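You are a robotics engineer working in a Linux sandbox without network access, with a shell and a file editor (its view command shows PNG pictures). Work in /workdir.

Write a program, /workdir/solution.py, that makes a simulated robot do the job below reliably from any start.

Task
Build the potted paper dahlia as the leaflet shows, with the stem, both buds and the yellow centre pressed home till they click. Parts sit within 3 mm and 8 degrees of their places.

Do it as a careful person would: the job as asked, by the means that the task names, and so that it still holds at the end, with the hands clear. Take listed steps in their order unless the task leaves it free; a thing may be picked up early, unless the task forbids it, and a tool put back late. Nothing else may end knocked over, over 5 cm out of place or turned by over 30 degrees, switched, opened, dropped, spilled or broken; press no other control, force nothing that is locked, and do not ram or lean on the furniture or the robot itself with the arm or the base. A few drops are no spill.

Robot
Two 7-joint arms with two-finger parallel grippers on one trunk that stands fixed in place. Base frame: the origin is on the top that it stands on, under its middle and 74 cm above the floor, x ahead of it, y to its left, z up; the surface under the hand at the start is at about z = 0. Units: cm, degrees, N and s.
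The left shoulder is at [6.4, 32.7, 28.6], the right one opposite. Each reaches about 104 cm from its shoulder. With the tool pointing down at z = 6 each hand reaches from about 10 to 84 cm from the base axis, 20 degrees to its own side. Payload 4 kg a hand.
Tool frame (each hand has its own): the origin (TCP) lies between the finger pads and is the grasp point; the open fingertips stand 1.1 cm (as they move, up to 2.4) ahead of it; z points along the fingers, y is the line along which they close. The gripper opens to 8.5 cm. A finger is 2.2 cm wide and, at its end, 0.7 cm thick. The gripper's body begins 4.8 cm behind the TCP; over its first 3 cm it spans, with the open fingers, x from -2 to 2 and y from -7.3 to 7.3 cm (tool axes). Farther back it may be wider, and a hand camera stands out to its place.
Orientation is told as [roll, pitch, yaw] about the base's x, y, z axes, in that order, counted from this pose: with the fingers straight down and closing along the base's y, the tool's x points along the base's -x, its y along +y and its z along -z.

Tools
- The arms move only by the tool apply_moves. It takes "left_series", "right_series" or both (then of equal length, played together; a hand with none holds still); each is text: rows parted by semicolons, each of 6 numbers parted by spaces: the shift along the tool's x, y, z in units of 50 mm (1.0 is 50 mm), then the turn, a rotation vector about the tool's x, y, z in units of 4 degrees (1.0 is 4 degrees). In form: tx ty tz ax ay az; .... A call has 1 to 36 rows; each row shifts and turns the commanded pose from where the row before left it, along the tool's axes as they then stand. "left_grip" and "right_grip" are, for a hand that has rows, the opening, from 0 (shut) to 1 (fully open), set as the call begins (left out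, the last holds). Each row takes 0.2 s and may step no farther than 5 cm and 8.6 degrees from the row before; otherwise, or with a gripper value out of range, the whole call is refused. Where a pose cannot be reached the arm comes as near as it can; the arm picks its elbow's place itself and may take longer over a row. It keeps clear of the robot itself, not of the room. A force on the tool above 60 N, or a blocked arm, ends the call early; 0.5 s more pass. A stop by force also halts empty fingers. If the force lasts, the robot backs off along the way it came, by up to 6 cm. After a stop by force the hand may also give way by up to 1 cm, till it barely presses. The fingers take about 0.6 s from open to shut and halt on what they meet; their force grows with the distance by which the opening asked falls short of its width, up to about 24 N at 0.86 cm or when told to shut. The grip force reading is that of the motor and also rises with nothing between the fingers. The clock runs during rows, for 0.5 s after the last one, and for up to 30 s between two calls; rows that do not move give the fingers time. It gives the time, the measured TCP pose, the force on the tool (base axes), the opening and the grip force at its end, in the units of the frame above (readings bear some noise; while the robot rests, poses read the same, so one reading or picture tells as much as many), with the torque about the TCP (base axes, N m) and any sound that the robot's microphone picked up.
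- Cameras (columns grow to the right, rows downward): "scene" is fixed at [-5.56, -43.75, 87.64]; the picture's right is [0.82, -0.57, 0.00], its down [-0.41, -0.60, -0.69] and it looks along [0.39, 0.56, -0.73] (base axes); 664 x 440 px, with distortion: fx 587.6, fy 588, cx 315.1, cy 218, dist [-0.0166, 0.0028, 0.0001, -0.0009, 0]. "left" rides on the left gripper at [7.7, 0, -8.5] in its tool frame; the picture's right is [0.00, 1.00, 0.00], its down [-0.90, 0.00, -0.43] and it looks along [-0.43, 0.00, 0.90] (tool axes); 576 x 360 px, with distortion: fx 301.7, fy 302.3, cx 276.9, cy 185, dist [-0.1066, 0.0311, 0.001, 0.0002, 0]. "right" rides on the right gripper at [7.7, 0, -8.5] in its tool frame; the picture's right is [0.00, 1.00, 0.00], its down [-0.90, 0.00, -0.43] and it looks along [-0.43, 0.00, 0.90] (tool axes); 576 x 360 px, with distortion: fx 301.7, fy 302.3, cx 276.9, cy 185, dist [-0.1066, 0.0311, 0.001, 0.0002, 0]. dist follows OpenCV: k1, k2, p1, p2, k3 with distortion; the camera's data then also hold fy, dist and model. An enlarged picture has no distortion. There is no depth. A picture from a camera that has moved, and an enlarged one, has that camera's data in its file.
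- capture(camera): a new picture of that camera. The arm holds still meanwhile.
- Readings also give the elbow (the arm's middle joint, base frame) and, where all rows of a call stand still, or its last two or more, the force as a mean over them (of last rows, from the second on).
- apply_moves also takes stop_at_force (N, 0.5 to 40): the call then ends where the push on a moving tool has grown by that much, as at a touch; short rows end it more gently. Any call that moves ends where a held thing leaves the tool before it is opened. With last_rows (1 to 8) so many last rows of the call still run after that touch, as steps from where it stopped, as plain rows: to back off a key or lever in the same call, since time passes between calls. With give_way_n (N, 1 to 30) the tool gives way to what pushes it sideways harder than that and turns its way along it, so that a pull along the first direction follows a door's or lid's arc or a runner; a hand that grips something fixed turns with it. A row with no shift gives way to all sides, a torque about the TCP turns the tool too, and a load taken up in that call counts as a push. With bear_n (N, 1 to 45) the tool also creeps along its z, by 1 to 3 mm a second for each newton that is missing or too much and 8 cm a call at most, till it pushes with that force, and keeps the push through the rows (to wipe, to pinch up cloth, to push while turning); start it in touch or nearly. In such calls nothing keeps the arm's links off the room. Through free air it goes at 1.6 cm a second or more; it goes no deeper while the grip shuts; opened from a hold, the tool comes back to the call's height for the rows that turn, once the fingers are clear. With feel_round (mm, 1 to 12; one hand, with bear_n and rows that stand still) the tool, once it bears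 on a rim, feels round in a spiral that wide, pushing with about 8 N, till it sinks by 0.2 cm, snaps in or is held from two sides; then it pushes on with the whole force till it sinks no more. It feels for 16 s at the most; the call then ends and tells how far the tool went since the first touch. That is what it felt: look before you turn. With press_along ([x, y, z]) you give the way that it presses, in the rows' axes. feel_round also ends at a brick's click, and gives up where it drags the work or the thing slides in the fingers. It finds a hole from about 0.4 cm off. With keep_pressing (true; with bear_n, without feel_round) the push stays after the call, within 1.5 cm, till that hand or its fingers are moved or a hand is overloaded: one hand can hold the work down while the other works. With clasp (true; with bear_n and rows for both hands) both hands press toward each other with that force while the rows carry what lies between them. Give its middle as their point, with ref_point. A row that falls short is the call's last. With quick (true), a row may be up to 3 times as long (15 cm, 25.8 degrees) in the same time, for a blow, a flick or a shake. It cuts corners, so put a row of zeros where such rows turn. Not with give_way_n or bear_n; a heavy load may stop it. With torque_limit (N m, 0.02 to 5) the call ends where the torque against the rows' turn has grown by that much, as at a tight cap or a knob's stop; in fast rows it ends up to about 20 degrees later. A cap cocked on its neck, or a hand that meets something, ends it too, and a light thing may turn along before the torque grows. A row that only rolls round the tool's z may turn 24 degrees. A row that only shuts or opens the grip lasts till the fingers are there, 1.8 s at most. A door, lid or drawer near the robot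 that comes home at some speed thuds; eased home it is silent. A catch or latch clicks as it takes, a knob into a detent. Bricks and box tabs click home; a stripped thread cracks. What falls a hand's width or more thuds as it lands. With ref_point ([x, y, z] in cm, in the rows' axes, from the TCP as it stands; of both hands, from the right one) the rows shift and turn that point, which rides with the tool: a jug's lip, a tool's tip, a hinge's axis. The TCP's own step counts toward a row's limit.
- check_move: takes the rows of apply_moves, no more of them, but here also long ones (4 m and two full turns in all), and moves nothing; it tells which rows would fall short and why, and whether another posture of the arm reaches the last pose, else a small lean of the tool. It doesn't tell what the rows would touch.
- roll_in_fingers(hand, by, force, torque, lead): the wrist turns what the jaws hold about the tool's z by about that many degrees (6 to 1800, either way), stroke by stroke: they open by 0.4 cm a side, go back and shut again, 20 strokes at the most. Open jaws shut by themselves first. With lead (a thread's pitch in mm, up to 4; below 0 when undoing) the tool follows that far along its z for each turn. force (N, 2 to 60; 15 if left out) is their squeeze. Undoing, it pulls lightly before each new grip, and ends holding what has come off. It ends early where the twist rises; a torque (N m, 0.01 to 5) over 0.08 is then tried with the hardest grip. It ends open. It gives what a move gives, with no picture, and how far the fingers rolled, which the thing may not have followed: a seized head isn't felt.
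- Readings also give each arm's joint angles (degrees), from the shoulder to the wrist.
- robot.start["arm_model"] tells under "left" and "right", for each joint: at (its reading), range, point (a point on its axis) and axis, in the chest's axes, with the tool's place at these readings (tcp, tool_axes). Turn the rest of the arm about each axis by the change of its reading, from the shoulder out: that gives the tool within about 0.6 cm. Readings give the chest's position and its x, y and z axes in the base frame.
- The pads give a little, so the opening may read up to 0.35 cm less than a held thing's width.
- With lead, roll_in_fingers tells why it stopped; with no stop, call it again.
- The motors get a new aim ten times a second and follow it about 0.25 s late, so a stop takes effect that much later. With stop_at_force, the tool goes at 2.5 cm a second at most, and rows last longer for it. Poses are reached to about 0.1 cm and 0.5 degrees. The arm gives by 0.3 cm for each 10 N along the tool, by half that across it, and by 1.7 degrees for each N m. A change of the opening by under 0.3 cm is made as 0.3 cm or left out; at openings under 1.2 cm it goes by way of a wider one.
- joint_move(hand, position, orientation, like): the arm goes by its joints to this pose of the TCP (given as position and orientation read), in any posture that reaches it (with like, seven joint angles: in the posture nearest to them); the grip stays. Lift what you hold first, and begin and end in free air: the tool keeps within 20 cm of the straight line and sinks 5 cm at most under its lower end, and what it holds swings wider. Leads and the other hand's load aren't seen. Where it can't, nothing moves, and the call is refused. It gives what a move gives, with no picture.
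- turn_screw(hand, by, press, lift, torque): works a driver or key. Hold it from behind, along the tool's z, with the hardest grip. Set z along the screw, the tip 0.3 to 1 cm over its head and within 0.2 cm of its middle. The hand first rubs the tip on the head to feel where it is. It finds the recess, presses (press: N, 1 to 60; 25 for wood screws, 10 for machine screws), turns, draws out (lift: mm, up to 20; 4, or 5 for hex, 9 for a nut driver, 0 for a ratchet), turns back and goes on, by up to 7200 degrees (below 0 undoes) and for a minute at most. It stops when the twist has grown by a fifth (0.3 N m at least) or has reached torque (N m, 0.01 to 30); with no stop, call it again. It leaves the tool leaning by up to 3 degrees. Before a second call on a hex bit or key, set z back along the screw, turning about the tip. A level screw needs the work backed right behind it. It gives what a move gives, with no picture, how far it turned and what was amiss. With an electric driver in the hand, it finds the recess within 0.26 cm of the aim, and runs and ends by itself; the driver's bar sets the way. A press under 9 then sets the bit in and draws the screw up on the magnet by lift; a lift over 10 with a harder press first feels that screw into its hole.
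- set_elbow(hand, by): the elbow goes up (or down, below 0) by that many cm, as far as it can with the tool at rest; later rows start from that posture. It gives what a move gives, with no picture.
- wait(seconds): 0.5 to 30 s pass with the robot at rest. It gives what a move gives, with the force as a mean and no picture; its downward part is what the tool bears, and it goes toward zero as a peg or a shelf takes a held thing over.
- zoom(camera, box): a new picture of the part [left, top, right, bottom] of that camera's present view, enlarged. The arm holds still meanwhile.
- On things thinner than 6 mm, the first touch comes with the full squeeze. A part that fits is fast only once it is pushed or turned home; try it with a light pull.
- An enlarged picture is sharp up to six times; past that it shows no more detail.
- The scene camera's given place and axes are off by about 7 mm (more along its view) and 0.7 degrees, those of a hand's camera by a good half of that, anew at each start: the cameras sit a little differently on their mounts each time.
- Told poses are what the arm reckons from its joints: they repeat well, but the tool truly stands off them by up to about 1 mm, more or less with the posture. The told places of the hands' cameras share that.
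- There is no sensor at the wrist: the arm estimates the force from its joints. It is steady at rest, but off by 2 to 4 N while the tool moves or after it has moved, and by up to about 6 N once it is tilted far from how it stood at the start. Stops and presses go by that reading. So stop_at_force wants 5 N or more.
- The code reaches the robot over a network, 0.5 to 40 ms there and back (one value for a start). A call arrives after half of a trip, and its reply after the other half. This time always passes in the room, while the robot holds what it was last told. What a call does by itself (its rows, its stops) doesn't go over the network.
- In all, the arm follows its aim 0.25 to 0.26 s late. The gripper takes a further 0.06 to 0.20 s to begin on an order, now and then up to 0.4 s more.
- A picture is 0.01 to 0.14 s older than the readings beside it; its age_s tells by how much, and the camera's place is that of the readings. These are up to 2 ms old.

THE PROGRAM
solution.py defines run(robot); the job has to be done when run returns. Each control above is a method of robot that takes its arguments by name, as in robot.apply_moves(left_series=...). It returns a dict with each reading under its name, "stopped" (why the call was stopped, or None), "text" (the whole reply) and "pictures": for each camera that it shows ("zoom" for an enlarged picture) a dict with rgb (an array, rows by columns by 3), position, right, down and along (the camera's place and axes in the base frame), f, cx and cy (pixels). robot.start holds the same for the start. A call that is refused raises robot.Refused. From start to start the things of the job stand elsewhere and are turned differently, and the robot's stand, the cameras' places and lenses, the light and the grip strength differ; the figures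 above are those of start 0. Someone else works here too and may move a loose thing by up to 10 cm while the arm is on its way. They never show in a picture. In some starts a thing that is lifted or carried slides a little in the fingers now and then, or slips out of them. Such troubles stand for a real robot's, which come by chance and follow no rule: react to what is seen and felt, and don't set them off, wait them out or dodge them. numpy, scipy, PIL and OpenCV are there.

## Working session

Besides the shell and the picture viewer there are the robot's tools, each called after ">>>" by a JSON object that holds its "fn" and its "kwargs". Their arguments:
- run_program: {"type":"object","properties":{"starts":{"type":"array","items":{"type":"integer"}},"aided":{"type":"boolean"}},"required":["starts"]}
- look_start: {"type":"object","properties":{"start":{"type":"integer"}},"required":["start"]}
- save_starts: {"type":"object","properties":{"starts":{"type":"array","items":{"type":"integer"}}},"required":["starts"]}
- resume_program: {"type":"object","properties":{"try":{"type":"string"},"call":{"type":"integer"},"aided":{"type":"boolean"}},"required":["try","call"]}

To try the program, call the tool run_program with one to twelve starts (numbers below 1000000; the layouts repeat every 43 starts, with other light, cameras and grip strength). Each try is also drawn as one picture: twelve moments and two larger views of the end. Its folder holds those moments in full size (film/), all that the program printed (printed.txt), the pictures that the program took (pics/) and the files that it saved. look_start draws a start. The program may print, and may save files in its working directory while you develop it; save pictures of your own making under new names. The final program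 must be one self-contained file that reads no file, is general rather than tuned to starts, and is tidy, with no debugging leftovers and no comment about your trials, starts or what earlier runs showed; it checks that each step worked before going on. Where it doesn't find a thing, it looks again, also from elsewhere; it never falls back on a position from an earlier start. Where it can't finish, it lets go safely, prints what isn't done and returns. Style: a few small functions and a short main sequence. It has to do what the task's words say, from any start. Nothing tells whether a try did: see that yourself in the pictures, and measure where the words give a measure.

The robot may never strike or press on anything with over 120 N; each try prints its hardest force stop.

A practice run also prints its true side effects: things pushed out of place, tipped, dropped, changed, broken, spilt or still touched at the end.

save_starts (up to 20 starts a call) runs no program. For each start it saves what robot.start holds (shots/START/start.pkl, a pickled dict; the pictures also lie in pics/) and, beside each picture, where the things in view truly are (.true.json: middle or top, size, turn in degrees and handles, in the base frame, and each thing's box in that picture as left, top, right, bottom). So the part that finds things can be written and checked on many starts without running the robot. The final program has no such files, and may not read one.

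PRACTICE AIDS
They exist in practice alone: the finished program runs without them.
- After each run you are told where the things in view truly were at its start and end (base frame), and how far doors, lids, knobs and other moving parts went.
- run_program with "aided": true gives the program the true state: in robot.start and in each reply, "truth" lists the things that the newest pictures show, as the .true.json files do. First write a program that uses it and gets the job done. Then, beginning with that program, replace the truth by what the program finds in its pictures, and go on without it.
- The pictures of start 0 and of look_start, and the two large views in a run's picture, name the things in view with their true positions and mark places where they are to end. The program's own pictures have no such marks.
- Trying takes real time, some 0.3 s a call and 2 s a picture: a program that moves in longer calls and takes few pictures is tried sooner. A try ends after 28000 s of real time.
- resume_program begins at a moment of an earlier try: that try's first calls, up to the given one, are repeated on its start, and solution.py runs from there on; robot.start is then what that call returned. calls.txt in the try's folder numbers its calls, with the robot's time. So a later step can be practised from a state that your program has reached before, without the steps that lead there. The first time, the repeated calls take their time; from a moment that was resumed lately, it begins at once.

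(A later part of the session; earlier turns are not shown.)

View /workdir/pics/m1.png

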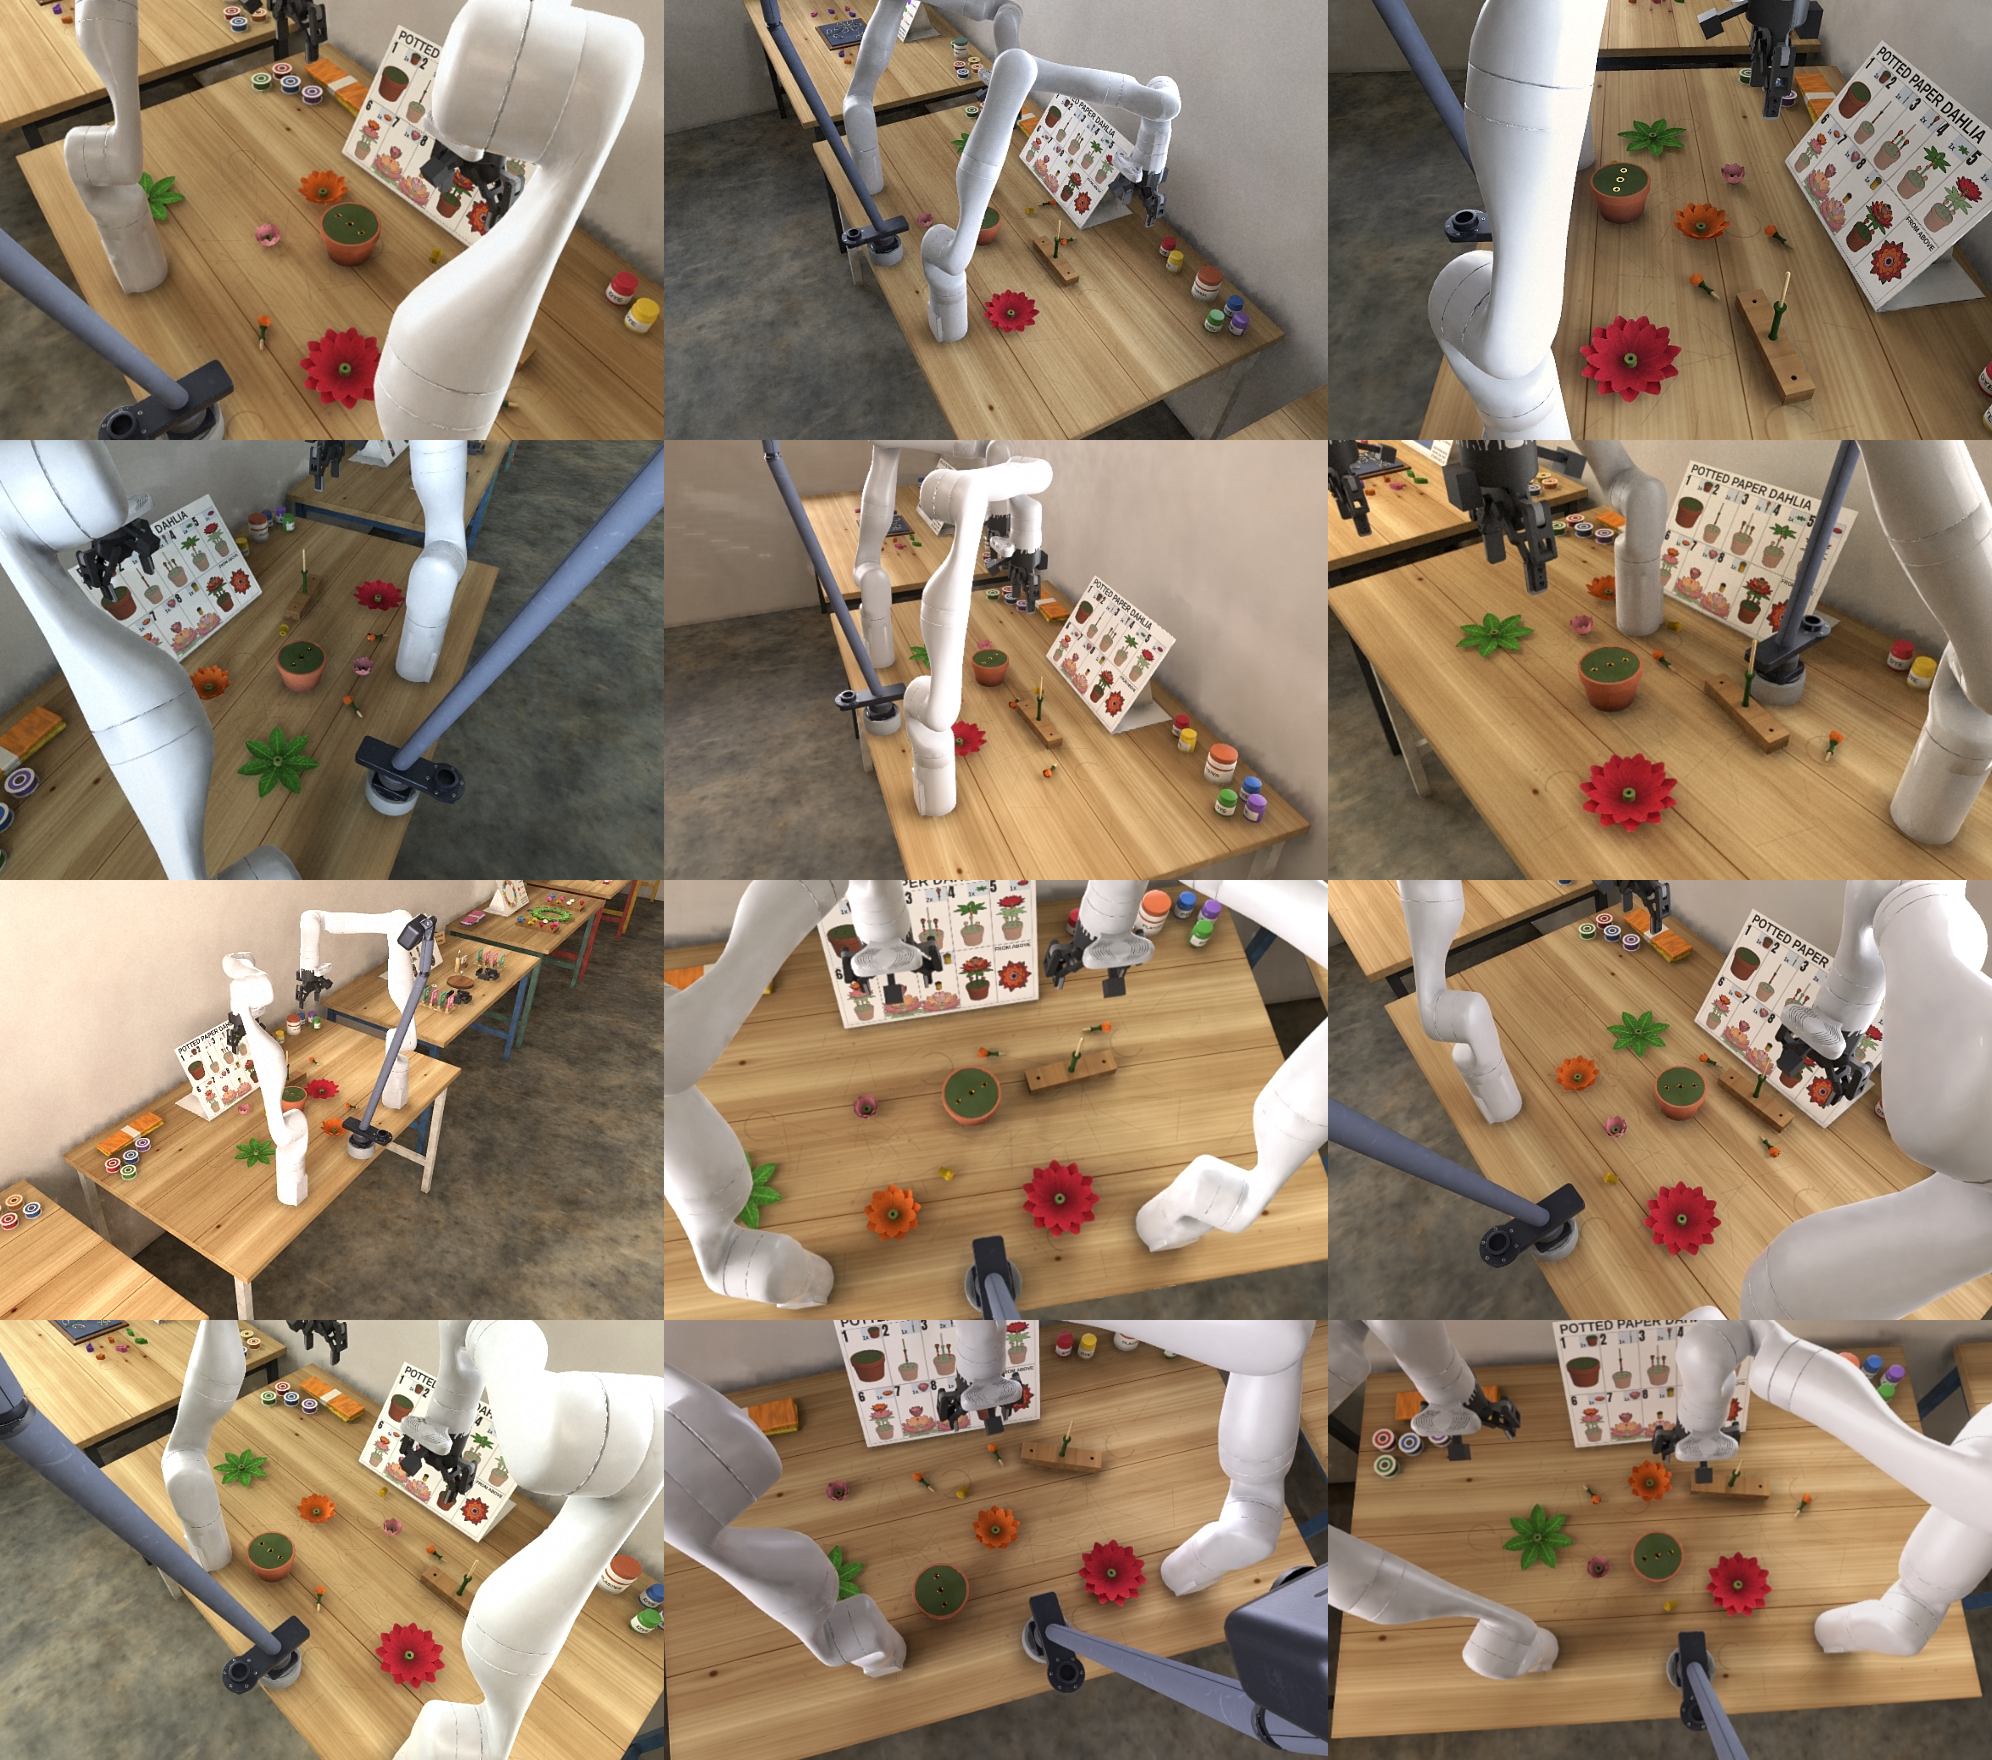

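>>> {"fn": "save_starts", "kwargs": {"starts": [20,21,22,23,24,25,26,27,28,29,30,31,32,33,34,35,36,37,38,39]}}

```text
shots/20: start.pkl, pics/000_scene.true.json, pics/000_right.true.json, pics/000_left.true.json
shots/21: start.pkl, pics/000_scene.true.json, pics/000_right.true.json, pics/000_left.true.json
shots/22: start.pkl, pics/000_scene.true.json, pics/000_right.true.json, pics/000_left.true.json
shots/23: start.pkl, pics/000_scene.true.json, pics/000_right.true.json, pics/000_left.true.json
shots/24: start.pkl, pics/000_scene.true.json, pics/000_right.true.json, pics/000_left.true.json
shots/25: start.pkl, pics/000_scene.true.json, pics/000_right.true.json, pics/000_left.true.json
shots/26: start.pkl, pics/000_scene.true.json, pics/000_right.true.json, pics/000_left.true.json
shots/27: start.pkl, pics/000_scene.true.json, pics/000_right.true.json, pics/000_left.true.json
shots/28: start.pkl, pics/000_scene.true.json, pics/000_right.true.json, pics/000_left.true.json
shots/29: start.pkl, pics/000_scene.true.json, pics/000_right.true.json, pics/000_left.true.json
shots/30: start.pkl, pics/000_scene.true.json, pics/000_right.true.json, pics/000_left.true.json
shots/31: start.pkl, pics/000_scene.true.json, pics/000_right.true.json, pics/000_left.true.json
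shots/32: start.pkl, pics/000_scene.true.json, pics/000_right.true.json, pics/000_left.true.json
shots/33: start.pkl, pics/000_scene.true.json, pics/000_right.true.json, pics/000_left.true.json
shots/34: start.pkl, pics/000_scene.true.json, pics/000_right.true.json, pics/000_left.true.json
shots/35: start.pkl, pics/000_scene.true.json, pics/000_right.true.json, pics/000_left.true.json
shots/36: start.pkl, pics/000_scene.true.json, pics/000_right.true.json, pics/000_left.true.json
shots/37: start.pkl, pics/000_scene.true.json, pics/000_right.true.json, pics/000_left.true.json
shots/38: start.pkl, pics/000_scene.true.json, pics/000_right.true.json, pics/000_left.true.json
shots/39: start.pkl, pics/000_scene.true.json, pics/000_right.true.json, pics/000_left.true.json
```

>>> {"fn": "save_starts", "kwargs": {"starts": [40,41,42,43,44,45,48,91]}}

```text
shots/40: start.pkl, pics/000_scene.true.json, pics/000_right.true.json, pics/000_left.true.json
shots/41: start.pkl, pics/000_scene.true.json, pics/000_right.true.json, pics/000_left.true.json
shots/42: start.pkl, pics/000_scene.true.json, pics/000_right.true.json, pics/000_left.true.json
shots/43: start.pkl, pics/000_scene.true.json, pics/000_right.true.json, pics/000_left.true.json
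shots/44: start.pkl, pics/000_scene.true.json, pics/000_right.true.json, pics/000_left.true.json
shots/45: start.pkl, pics/000_scene.true.json, pics/000_right.true.json, pics/000_left.true.json
shots/48: start.pkl, pics/000_scene.true.json, pics/000_right.true.json, pics/000_left.true.json
shots/91: start.pkl, pics/000_scene.true.json, pics/000_right.true.json, pics/000_left.true.json
```

```bash
cd /workdir; cat > tool_layouts.py <<'E'
import json,pickle,glob,os,numpy as np,sys
short={'plaster-filled pot':'pot','leaf ring':'leaf','large petal ring':'L','medium petal ring':'M','small petal ring':'S','dahlia stem':'stem','dahlia bud':'bud','dahlia centre':'ctr','leaflet':'lf'}
def things(s):
    T={}
    for c in ['scene','left','right']:
        for t in json.load(open(f'/workdir/shots/{s}/pics/000_{c}.true.json'))['things']:
            T[(t['name'],tuple(t['centre']))]=t
    return list(T.values())
if __name__=='__main__':
  for s in sorted(int(x) for x in os.listdir('shots')):
    if s<20: continue
    d=pickle.load(open(f'shots/{s}/start.pkl','rb'))
    print(s,'cam',d['pictures']['scene']['position'].round(),' '.join(f"{short[t['name']]}({t['centre'][0]:.0f},{t['centre'][1]:.0f}"+(f",t{t['tilt']}" if t['tilt'] else '')+")" for t in things(s) if t['name'] in short), d['arm_model']['left']['point'][0],d['arm_model']['right']['point'][0])
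E
python3 tool_layouts.py; python3 -c "import matplotlib; print(matplotlib.__version__)"; pip list 2>/dev/null
```

```text
20 cam [-73.  87. 119.] pot(35,4) leaf(40,28) L(25,-30) M(10,14) S(50,-6) stem(42,-32) bud(50,-25,t79) bud(50,-16,t79) ctr(24,-16,t84) lf(68,2) [6.0, 33.0, -12.83] [6.0, -33.0, -12.83]
21 cam [-18. -44.  74.] pot(30,14) leaf(8,48) L(20,-10) M(26,37) S(17,21) stem(39,-8) bud(46,14,t79) bud(28,3,t80) ctr(41,8,t84) lf(63,22) [6.0, 33.0, -12.83] [6.0, -33.0, -12.83]
22 cam [-23. -35.  83.] pot(28,-0) leaf(32,48) L(28,-21) M(38,25) S(19,16) stem(47,-16) bud(42,-27,t80) bud(52,-6,t80) ctr(14,0,t84) lf(70,2) [6.0, 33.0, -12.83] [6.0, -33.0, -12.83]
23 cam [  3.   1. 113.] pot(19,15) leaf(34,46) L(26,-20) M(36,21) S(30,0) stem(44,-14) bud(43,4,t79) bud(47,-25,t80) ctr(13,2,t84) lf(64,7) [6.0, 33.0, -12.83] [6.0, -33.0, -12.83]
24 cam [-11. -35.  88.] pot(23,6) leaf(46,37) L(16,-18) M(39,18) S(26,20) stem(41,-22) bud(48,-4,t80) bud(50,4,t79) ctr(39,-6,t84) lf(67,0) [6.0, 33.0, -12.83] [6.0, -33.0, -12.83]
25 cam [-72. 103. 125.] pot(31,1) leaf(40,40) L(30,-24) M(44,19) stem(42,-19) bud(18,-16,t79) bud(51,-30,t79) lf(67,6) [6.0, 33.0, -12.83] [6.0, -33.0, -12.83]
26 cam [-32. -32.  84.] pot(26,9) leaf(16,49) L(19,-11) M(32,26) S(13,22) stem(36,-9) bud(40,10,t79) bud(37,-24,t79) ctr(46,0,t84) lf(60,5) [6.0, 33.0, -12.83] [6.0, -33.0, -12.83]
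27 cam [-65. -79. 137.] pot(14,1) leaf(23,37) L(25,-32) M(35,8) S(22,18) stem(40,-16) bud(48,-6,t79) bud(29,-12,t79) ctr(42,-33,t84) lf(64,4) [6.0, 33.0, -12.83] [6.0, -33.0, -12.83]
28 cam [-85.  99. 104.] pot(44,-10) leaf(35,34) L(21,-31) M(29,-1) S(14,17) stem(40,-30) bud(19,-16,t79) bud(33,-44,t79) ctr(37,-44,t84) lf(66,-2) [6.0, 33.0, -12.83] [6.0, -33.0, -12.83]
29 cam [-53. -58.  99.] pot(37,2) leaf(35,42) L(17,-10) M(35,17) S(15,15) stem(37,-18) bud(24,7,t79) bud(47,-19,t79) ctr(45,-8,t84) lf(60,4) [6.0, 33.0, -12.83] [6.0, -33.0, -12.83]
30 cam [ 19. -63.  68.] pot(38,8) leaf(24,47) L(26,-17) M(42,28) S(23,21) stem(46,-10) bud(51,11,t79) bud(21,-2,t79) ctr(27,13,t84) lf(67,10) [6.0, 33.0, -12.83] [6.0, -33.0, -12.83]
31 cam [-17. -30.  86.] pot(32,10) leaf(31,51) L(28,-15) M(36,30) S(18,18) stem(48,-12) bud(42,23,t80) bud(44,13,t79) ctr(21,11,t84) lf(66,18) [6.0, 33.0, -12.83] [6.0, -33.0, -12.83]
32 cam [-24. -29.  81.] pot(46,9) leaf(38,50) L(20,-16) M(41,22) S(19,31) stem(44,-10) bud(24,19,t79) bud(37,-19,t79) ctr(18,3,t84) lf(66,14) [6.0, 33.0, -12.83] [6.0, -33.0, -12.83]
33 cam [-12. -37.  85.] pot(14,19) leaf(42,38) L(15,-5) M(31,21) S(42,16) stem(40,-14) bud(31,-22,t79) bud(34,0,t80) ctr(54,-12,t84) lf(67,19) [6.0, 33.0, -12.83] [6.0, -33.0, -12.83]
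34 cam [-11. -38.  85.] pot(36,9) leaf(27,48) L(25,-18) M(47,26) S(19,19) stem(40,-12) bud(53,7,t80) bud(22,7,t79) ctr(47,-5,t84) lf(68,7) [6.0, 33.0, -12.83] [6.0, -33.0, -12.83]
35 cam [-35. 153. 105.] pot(25,8) leaf(30,48) L(17,-15) M(48,21) S(26,28) stem(41,-8) bud(48,-22,t79) bud(46,9,t80) ctr(39,13,t84) lf(68,10) [6.0, 33.0, -12.83] [6.0, -33.0, -12.83]
36 cam [-28. -36.  88.] pot(36,-1) leaf(39,36) L(26,-21) M(45,16) S(14,17) stem(42,-20) bud(47,-20,t80) bud(47,-33,t79) ctr(54,-22,t84) lf(66,3) [6.0, 33.0, -12.83] [6.0, -33.0, -12.83]
37 cam [-19. -37.  81.] pot(34,8) leaf(36,51) L(18,-18) M(40,28) S(19,20) stem(34,-13) bud(28,30,t79) bud(38,-16,t80) ctr(20,-1,t84) lf(61,8) [6.0, 33.0, -12.83] [6.0, -33.0, -12.83]
38 cam [ -67. -108.   97.] pot(41,3) leaf(33,35) L(20,-8) M(34,16) S(20,14) stem(38,-20) bud(29,-33,t80) bud(44,-25,t80) ctr(25,5,t84) lf(64,0) [6.0, 33.0, -12.83] [6.0, -33.0, -12.83]
39 cam [10. 96. 76.] pot(30,29) leaf(28,56) L(16,-14) M(34,14) S(17,15) stem(44,-9) bud(15,1,t79) bud(49,-24,t79) ctr(30,-28,t84) lf(66,21) [6.0, 33.0, -12.83] [6.0, -33.0, -12.83]
40 cam [-19. -31.  88.] pot(25,18) leaf(17,54) L(25,-14) M(25,32) S(13,13) stem(40,6) bud(47,11,t80) bud(43,-16,t79) ctr(22,5,t84) lf(63,11) [6.0, 33.0, -12.83] [6.0, -33.0, -12.83]
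41 cam [-21. -23.  88.] pot(27,8) leaf(29,46) L(24,-21) M(34,25) S(23,24) stem(41,-20) bud(35,-3,t80) bud(45,7,t79) ctr(8,7,t84) lf(66,6) [6.0, 33.0, -12.83] [6.0, -33.0, -12.83]
42 cam [-14. -41.  94.] pot(16,5) leaf(32,48) L(25,-28) M(34,21) S(16,22) stem(41,-12) bud(33,5,t79) bud(44,-28,t79) ctr(18,-15,t84) lf(60,7) [6.0, 33.0, -12.83] [6.0, -33.0, -12.83]
43 cam [ 10.  10. 115.] pot(41,16) leaf(14,51) L(25,-5) M(46,31) S(29,26) stem(49,-12) bud(18,8,t79) bud(41,-23,t79) ctr(53,4,t84) lf(68,20) [6.0, 33.0, -12.83] [6.0, -33.0, -12.83]
44 cam [ -4. 114.  83.] pot(29,-5) leaf(47,40) L(22,-36) M(39,18) S(15,7) stem(42,-25) bud(54,-1,t80) bud(51,-19,t79) ctr(47,-2,t84) lf(67,4) [6.0, 33.0, -12.83] [6.0, -33.0, -12.83]
45 cam [  4.  18. 107.] pot(17,15) leaf(24,40) L(18,-20) M(32,8) S(40,23) stem(39,-18) bud(31,-6,t79) bud(46,5,t79) ctr(15,28,t84) lf(64,10) [6.0, 33.0, -12.83] [6.0, -33.0, -12.83]
48 cam [ 84. -70.  78.] pot(25,-18) leaf(32,-48) L(37,3) M(4,-46) S(17,-38) stem(10,2) bud(11,-18,t79) bud(5,16,t79) [6.0, 33.0, -12.83] [6.0, -33.0, -12.83]
91 cam [67. 43. 75.] pot(25,-18) leaf(33,-48) L(37,3) M(4,-46) S(17,-38) stem(10,2) bud(11,-18,t79) bud(5,16,t79) ctr(1,-26,t84) [6.0, 33.0, -12.83] [6.0, -33.0, -12.83]Traceback (most recent call last):
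  File "<string>", line 1, in <module>
    import matplotlib; print(matplotlib.__version__)
    ^^^^^^^^^^^^^^^^^
ModuleNotFoundError: No module named 'matplotlib'
```

```bash
cd /workdir; cat > lib0.py <<'E'
import numpy as np, cv2
from scipy.spatial.transform import Rotation as Rot
R0=np.diag([-1.,1.,-1.])
def ori(roll=0,pitch=0,yaw=0): return Rot.from_euler('xyz',[roll,pitch,yaw],degrees=True).as_matrix()@R0
def eul(R): return Rot.from_matrix(R@R0).as_euler('xyz',degrees=True)
class Arm:
    def __init__(s,robot,name,state):
        s.r=robot;s.n=name;s.st=state
    def pose(s):
        d=s.st['last']; return np.array(d[s.n+'_position']),ori(*d[s.n+'_orientation'])
    def rows(s,p0,Ra,p1,Rb,step=4.5,turn=8.0,n=None):
        rv=Rot.from_matrix(Ra.T@Rb).as_rotvec()
        n=n or max(1,int(np.ceil(max(np.linalg.norm(p1-p0)/step,np.degrees(np.linalg.norm(rv))/turn))))
        out=[]
        for i in range(n):
            R=Ra@Rot.from_rotvec(rv*i/n).as_matrix()
            out.append(np.r_[R.T@(p1-p0)/n/5,np.degrees(rv)/n/4])
        return out
    def play(s,rows,grip=None,**kw):
        for i in range(0,len(rows),36):
            a={s.n+'_series':'; '.join(' '.join('%.5f'%v for v in r) for r in rows[i:i+36])}
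            if grip is not None: a[s.n+'_grip']=grip
            s.st['last']=d=s.r.apply_moves(**a,**kw)
            if d['stopped']: print('stopped',d['stopped']); break
        return d
    def go(s,p,R=None,grip=None,step=4.5,**kw):
        p0,Ra=s.pose(); R=Ra if R is None else R
        d=s.play(s.rows(p0,Ra,np.array(p,float),R,step),grip,**kw)
        q,Q=s.pose()
        print(s.n,'go',np.round(p,2),'err',np.round(q-p,2),np.degrees(Rot.from_matrix(Q@R.T).as_rotvec()).round(2),'F',d[s.n+'_wrist_force'],'gap',d[s.n+'_finger_gap'],'J',d[s.n+'_joint angles'])
        return d
    def grip(s,g):
        d=s.play([np.zeros(6)],g); print(s.n,'grip',g,d[s.n+'_finger_gap'],d[s.n+'_finger_force']); return d
CAM=np.array([7.7,0,-8.5]); ALONG=np.array([-0.431,0,0.902])
def look_pose(target,R,dist):
    return np.array(target)-R@ALONG*dist-R@CAM
def project(pic,P):
    P=np.atleast_2d(P)-pic['position']; x=P@pic['right']/(P@pic['along']); y=P@pic['down']/(P@pic['along'])
    k=pic.get('dist',np.zeros(5)); r2=x*x+y*y; g=1+k[0]*r2+k[1]*r2*r2
    xd=x*g+2*k[2]*x*y+k[3]*(r2+2*x*x); yd=y*g+k[2]*(r2+2*y*y)+2*k[3]*x*y
    return np.c_[pic['cx']+pic['f']*xd,pic['cy']+pic.get('fy',pic['f'])*yd]
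def save(name,pic):
    import pickle
    cv2.imwrite(name+'.png',pic['rgb'][:,:,::-1]); pickle.dump(pic,open(name+'.pkl','wb'))
E
cat > ex.py <<'E'
def run(robot):
    st={'last':robot.start}
    L=Arm(robot,'left',st); Rr=Arm(robot,'right',st)
    d=Rr.go([35,-30,35],ori(0,0,0))
    print(d['text']); print(d.keys(), d['pictures'].keys())
    R=ori(0,-35,6)
    L.go(look_pose([65,19.8,13.5],R,38),R)
    d=robot.capture(camera='left'); print(d['text']); save('lf',d['pictures']['left'])
    for i,b in enumerate([[90,30,290,180],[280,30,480,180],[90,170,290,320],[280,170,480,320]]):
        d=robot.zoom(camera='left',box=b); save('lf%d'%i,d['pictures']['zoom'])
    print(d['text'], {k:(v if k!='rgb' else v.shape) for k,v in d['pictures']['zoom'].items()})
E
cat lib0.py ex.py > solution.py
```

```text
(no output)
```

>>> {"fn": "run_program", "kwargs": {"starts": [0], "aided": true}}

```text
start 0: the program ran to its end; ended at 4 s after 7 calls; force stops 0; side effects: none; picture: runs/005_start0/film.png
truly, at the start (base frame, cm): plaster-filled pot middle [41.1, 15.5, 3.8], turned -81.0 degrees; leaf ring middle [14.5, 50.9, 0.7], turned 18.0 degrees; large petal ring middle [25.0, -5.3, 1.3], turned -87.0 degrees; medium petal ring middle [45.7, 30.7, 1.6], turned -83.0 degrees; small petal ring middle [29.4, 26.1, 1.6], turned 118.0 degrees; dahlia stem middle [48.8, -11.9, 8.6], turned -81.0 degrees; dahlia bud middle [17.6, 8.4, 0.8], turned -126.0 degrees; dahlia bud middle [41.4, -23.4, 0.8], turned -40.0 degrees; dahlia centre middle [53.3, 4.4, 1.0], turned -155.0 degrees; drilled block middle [48.8, -11.9, 1.4], turned -81.0 degrees; leaflet middle [68.5, 19.8, 13.3], turned -84.0 degrees; dye tub middle [74.0, -21.0, 2.7], turned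 -80.0 degrees; dye tub middle [72.0, -26.5, 2.7], turned -115.0 degrees
truly, at the end (base frame, cm): plaster-filled pot middle [41.1, 15.5, 3.8], turned -81.0 degrees; leaf ring middle [14.5, 50.9, 0.7], turned 18.0 degrees; large petal ring middle [25.0, -5.3, 1.3], turned -87.0 degrees; medium petal ring middle [45.7, 30.7, 1.6], turned -83.0 degrees; dahlia stem middle [48.8, -11.9, 8.6], turned -81.0 degrees; dahlia bud middle [17.6, 8.4, 0.8], turned -126.0 degrees; dahlia bud middle [41.4, -23.4, 0.8], turned -40.0 degrees; dahlia centre middle [53.3, 4.4, 1.0], turned -155.0 degrees; leaflet middle [68.5, 19.8, 13.3], turned -84.0 degrees; drilled block middle [48.8, -11.9, 1.4], turned -81.0 degrees
right go [ 35 -30  35] err [ 0.    0.04 -0.01] [0. 0. 0.] F [0.1, -0.7, -0.4] gap 8.52 J [3.3, -2.5, -2.3, 101.1, -0.1, 81.5, 174.5]
time_s: 2.7
left_position: [42.44, 34.01, 35.02]
left_orientation: [0.0, -0.1, 0.1]
left_wrist_force: [0.1, 0.0, 0.0]
left_moment: [0.02, 0.03, -0.04]
left_finger_gap: 8.52
left_finger_force: 0.0
left_joint angles: [123.2, -46.4, 68.4, 92.2, 44.0, 103.8, 129.9]
left_elbow: [23.2, 57.6, 58.01]
right_position: [35.0, -29.96, 34.99]
right_orientation: [0.0, 0.0, 0.0]
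right_wrist_force: [0.1, -0.7, -0.4]
right_moment: [-0.02, 0.24, -0.09]
right_finger_gap: 8.52
right_finger_force: 0.0
right_joint angles: [3.3, -2.5, -2.3, 101.1, -0.1, 81.5, 174.5]
right_elbow: [4.1, -33.59, 70.59]
right joints allow a turn about the tool's z of: [350.0, 0.0]
chest position: [0.01, 0.01, 28.58]
chest axes: [[1.0, 0.0, 0.0], [0.0, 1.0, 0.0], [0.0, 0.0, 1.0]]
dict_keys(['stopped', 'text', 'time_s', 'left_position', 'left_orientation', 'left_wrist_force', 'left_moment', 'left_finger_gap', 'left_finger_force', 'left_joint angles', 'left_elbow', 'right_position', 'right_orientation', 'right_wrist_force', 'right_moment', 'right_finger_gap', 'right_finger_force', 'right_joint angles', 'right_elbow', "right joints allow a turn about the tool's z of", 'chest position', 'chest axes', 'truth', 'pictures']) dict_keys([])
left go [43.23 17.51 29.64] err [-0.04 -0.    0.1 ] [ 0.29 -0.37  0.17] F [-0.5, -1.1, 1.8] gap 8.52 J [134.7, -21.5, 73.8, 122.9, 62.2, 63.5, 84.3]
taken
2.25 times; it has an f, cx and cy of its own {'position': array([32.21, 16.36, 32.22]), 'right': array([-0.1037,  0.9946,  0.0021]), 'down': array([0.4852, 0.0487, 0.8731]), 'along': array([ 0.8682,  0.0916, -0.4877]), 'f': 679.8, 'cx': 40.9, 'cy': 35.6, 'age_s': 0.069, 'rgb': (358, 576, 3)}
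```

```bash
cd /workdir; ls -R runs/005_start0; cat runs/005_start0/calls.txt; python3 - <<'E'
from PIL import Image
W=Image.new('RGB',(576*2,360*2))
for i in range(4): W.paste(Image.open(f'/workdir/runs/005_start0/lf{i}.png'),((i%2)*576,(i//2)*360))
W.resize((1728,1080),Image.LANCZOS).save('/workdir/pics/m1.png')
E
```

```text
runs/005_start0:
calls.txt
film
film.png
lf.pkl
lf.png
lf0.pkl
lf0.png
lf1.pkl
lf1.png
lf2.pkl
lf2.png
lf3.pkl
lf3.png
pics
printed.txt
solution.py

runs/005_start0/film:
00_0s.png
01_0s.png
02_0s.png
03_0s.png
04_0s.png
05_0s.png
06_4s.png
07_4s.png
08_4s.png
09_4s.png
10_4s.png
11_4s.png

runs/005_start0/pics:
000_left.json
000_left.png
000_right.json
000_right.png
000_scene.json
000_scene.png
003_left.json
003_left.png
004_zoom.json
004_zoom.png
005_zoom.json
005_zoom.png
006_zoom.json
006_zoom.png
007_zoom.json
007_zoom.png
1 2.7 s apply_moves
2 4.2 s apply_moves
3 4.2 s capture
4 4.3 s zoom
5 4.3 s zoom
6 4.3 s zoom
7 4.4 s zoom
```

View /workdir/pics/m1.png

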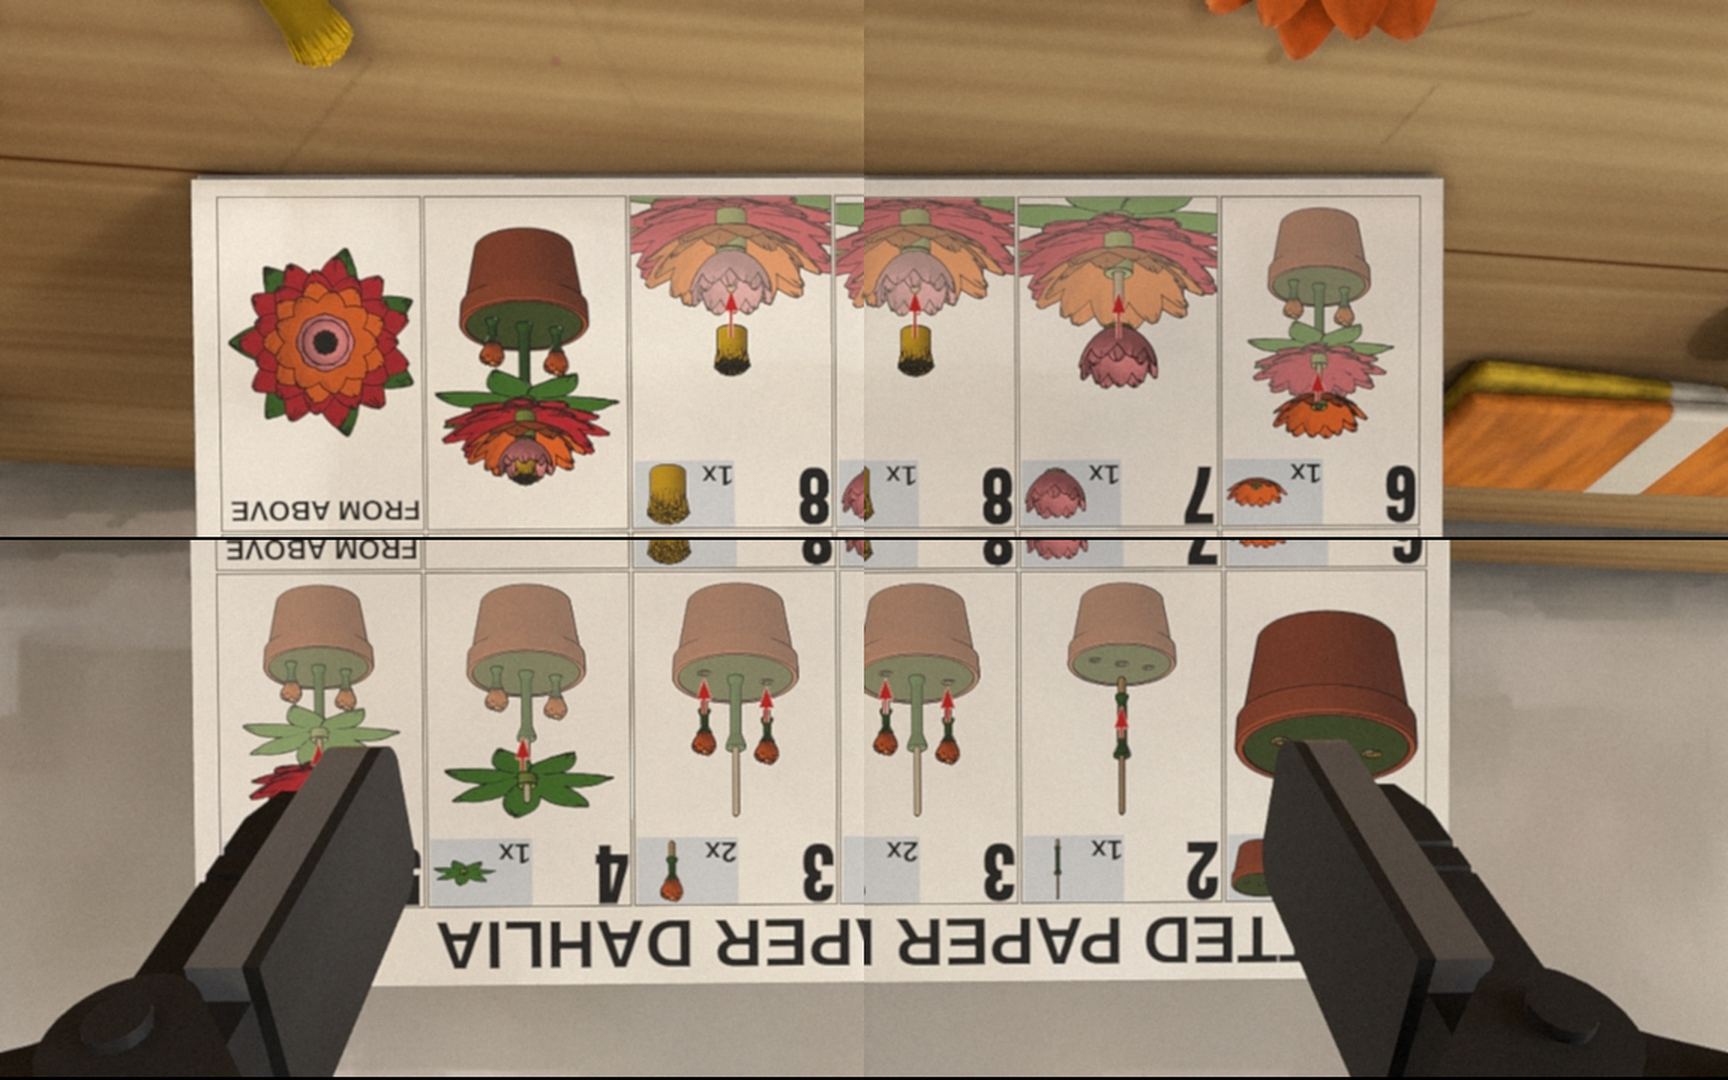

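```bash
cd /workdir; cat > ex.py <<'E'
def zoom_at(robot,cam,pic,P,w,name):
    u,v=project(pic,P)[0]; h=w*360/576
    d=robot.zoom(camera=cam,box=[int(u-w/2),int(v-h/2),int(u+w/2),int(v+h/2)]); save(name,d['pictures']['zoom'])
def run(robot):
    st={'last':robot.start}
    L=Arm(robot,'left',st); Rr=Arm(robot,'right',st)
    d=Rr.go([35,-30,35],ori(0,0,0))
    R=ori(0,-35,6)
    L.go(look_pose([65,19.8,13.5],R,38),R)
    for i,b in enumerate([[140,68,236,150],[190,68,286,150]]):
        d=robot.zoom(camera='left',box=b); save('lf%d'%i,d['pictures']['zoom'])
    def view(A,name,P,R,dist,w):
        p=look_pose(P,R,dist)
        A.go([p[0],p[1],max(p[2],25)],R); A.go(p,R)
        pic=robot.capture(camera=A.n)['pictures'][A.n]
        zoom_at(robot,A.n,pic,P,w,name)
        A.go([p[0],p[1],max(p[2],25)],R)
    top=ori(0,25.5,0); side=ori(0,-30,0)
    view(L,'pot_top',[41.1,15.5,7.5],top,26,220)
    view(L,'med_top',[45.7,30.7,1.6],top,26,220)
    view(L,'small_top',[29.4,26.1,1.6],top,26,110)
    view(L,'ctr_top',[53.3,4.4,1.0],top,26,96)
    view(L,'leaf_top',[14.5,50.9,0.7],ori(0,25.5,40),28,300)
    view(L,'leaf_side',[14.5,50.9,0.7],ori(0,-20,110),28,200)
    view(L,'med_side',[45.7,30.7,1.6],ori(0,-25,0),28,160)
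    view(L,'small_side',[29.4,26.1,1.6],ori(0,-25,-30),28,96)
    L.go([35,40,35],ori())
    view(Rr,'large_top',[25.0,-5.3,1.3],top,28,300)
    view(Rr,'bud_top',[41.4,-23.4,0.8],top,26,130)
    view(Rr,'stem_side',[48.8,-11.9,9],side,36,240)
    view(Rr,'large_side',[25.0,-5.3,1.3],ori(0,-25,70),28,200)
E
cat lib0.py ex.py > solution.py
```

```text
(no output)
```

>>> {"fn": "run_program", "kwargs": {"starts": [0], "aided": true}}

```text
start 0: the program ran to its end; ended at 56 s after 65 calls; force stops 0; side effects: none; picture: runs/006_start0/film.png
truly, at the start (base frame, cm): plaster-filled pot middle [41.1, 15.5, 3.8], turned -81.0 degrees; leaf ring middle [14.5, 50.9, 0.7], turned 18.0 degrees; large petal ring middle [25.0, -5.3, 1.3], turned -87.0 degrees; medium petal ring middle [45.7, 30.7, 1.6], turned -83.0 degrees; small petal ring middle [29.4, 26.1, 1.6], turned 118.0 degrees; dahlia stem middle [48.8, -11.9, 8.6], turned -81.0 degrees; dahlia bud middle [17.6, 8.4, 0.8], turned -126.0 degrees; dahlia bud middle [41.4, -23.4, 0.8], turned -40.0 degrees; dahlia centre middle [53.3, 4.4, 1.0], turned -155.0 degrees; drilled block middle [48.8, -11.9, 1.4], turned -81.0 degrees; leaflet middle [68.5, 19.8, 13.3], turned -84.0 degrees; dye tub middle [74.0, -21.0, 2.7], turned -80.0 degrees; dye tub middle [72.0, -26.5, 2.7], turned -115.0 degrees
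truly, at the end (base frame, cm): plaster-filled pot middle [41.1, 15.5, 3.8], turned -81.0 degrees; leaf ring middle [14.5, 50.9, 0.7], turned 18.0 degrees; large petal ring middle [25.0, -5.3, 1.3], turned -87.0 degrees; medium petal ring middle [45.7, 30.7, 1.6], turned -83.0 degrees; small petal ring middle [29.4, 26.1, 1.6], turned 118.0 degrees; dahlia stem middle [48.8, -11.9, 8.6], turned -81.0 degrees; dahlia bud middle [17.6, 8.4, 0.8], turned -126.0 degrees; dahlia bud middle [41.4, -23.4, 0.8], turned -40.0 degrees; dahlia centre middle [53.3, 4.4, 1.0], turned -155.0 degrees; drilled block middle [48.8, -11.9, 1.4], turned -81.0 degrees
6 30.7  25.  ] err [0.03 0.02 0.05] [-0.09  0.   -0.14] F [-0.2, -1.3, 0.4] gap 8.52 J [19.2, -16.1, 8.4, 136.5, 11.5, 35.2, 161.6]
left go [19.84 31.62 25.  ] err [ 5.57 -0.37 -0.03] [-0.   -0.22 11.14] F [1.0, 1.2, 1.0] gap 8.52 J [38.6, -38.0, 19.8, 143.4, 16.9, 48.4, 170.3]
left go [19.84 31.62 14.94] err [ 5.59 -0.35 10.06] [ 0.08 -0.04 11.14] F [1.1, 1.1, 0.4] gap 8.52 J [38.7, -37.9, 19.9, 143.2, 16.9, 48.6, 170.3]
left go [19.84 31.62 25.  ] err [ 5.59 -0.34 -0.01] [ 0.08 -0.04 11.14] F [1.1, 1.1, 0.4] gap 8.52 J [38.7, -37.9, 19.9, 143.2, 16.9, 48.6, 170.3]
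left go [35 40 35] err [ 0.07  0.07 -0.02] [-0.3  0.   0. ] F [-0.7, 1.0, -1.0] gap 8.52 J [77.2, -18.2, 71.4, 101.7, 17.0, 84.5, 171.6]
right go [28.27 -5.3  25.  ] err [-0.01  0.01 -0.09] [-0.27  0.1   0.13] F [-0.1, -3.2, -0.7] gap 8.52 J [27.0, 25.2, -15.8, 92.3, -10.2, 82.9, 140.5]
right go [28.27 -5.3  18.3 ] err [-0.   -0.07  0.04] [ 0.27 -0.1  -0.03] F [1.0, -1.6, -0.9] gap 8.52 J [26.5, 29.8, -16.2, 98.8, -9.4, 71.8, 142.5]
right go [28.27 -5.3  25.  ] err [-0.02  0.03  0.06] [0. 0. 0.] F [0.9, -2.0, -2.1] gap 8.52 J [27.1, 24.9, -15.5, 92.4, -10.5, 82.9, 140.7]
right go [ 44.67 -23.4   25.  ] err [-0.04 -0.13  0.03] [ 0.   0.1 -0.1] F [0.2, -1.1, -0.7] gap 8.52 J [5.4, 34.0, -8.2, 76.0, -1.2, 95.2, 166.8]
right go [ 44.67 -23.4   15.8 ] err [ 0.04  0.06 -0.04] [-0.09  0.2  -0.06] F [0.6, -1.8, -1.2] gap 8.52 J [5.1, 40.2, -9.0, 83.7, 0.1, 81.7, 166.6]
right go [ 44.67 -23.4   25.  ] err [-0.06  0.03  0.04] [ 0.  -0.4  0. ] F [-0.7, -2.1, -0.6] gap 8.52 J [5.4, 33.7, -8.6, 76.5, -1.0, 94.6, 166.6]
right go [ 30.05 -11.9   25.85] err [-0.06 -0.04  0.08] [-0.17  0.   -0.2 ] F [1.5, 0.2, 1.6] gap 8.52 J [22.4, -4.3, -41.6, 127.7, 33.8, 47.2, 94.0]
right go [ 30.05 -11.9   25.85] err [ 0.12  0.04 -0.05] [0.35 0.1  0.2 ] F [0.9, -0.1, 1.7] gap 8.52 J [22.2, -4.6, -40.9, 128.0, 33.3, 46.0, 95.2]
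right go [ 30.05 -11.9   25.85] err [-0.09 -0.02  0.04] [ 0.09 -0.2   0.25] F [1.6, -0.1, 1.7] gap 8.52 J [22.5, -4.7, -41.4, 128.0, 33.7, 46.5, 94.3]
right go [ 21.22 -15.67  25.  ] err [-0.03  0.   -0.04] [-0.22 -0.02 -0.24] F [-0.3, -0.5, 1.0] gap 8.52 J [95.4, -34.7, 33.6, 140.6, 21.8, 45.7, 175.1]
right go [ 21.22 -15.67  14.64] err [-0.01  0.01  7.65] [-0.28  0.1  -0.2 ] F [-0.5, -0.8, 2.0] gap 8.52 J [99.1, -33.3, 38.6, 145.0, 26.4, 39.6, 171.6]
right go [ 21.22 -15.67  25.  ] err [0.04 0.04 0.08] [ 0.34  0.07 -0.02] F [-0.4, 0.0, 0.6] gap 8.52 J [102.7, -38.1, 35.3, 140.6, 27.4, 48.4, 167.0]
```

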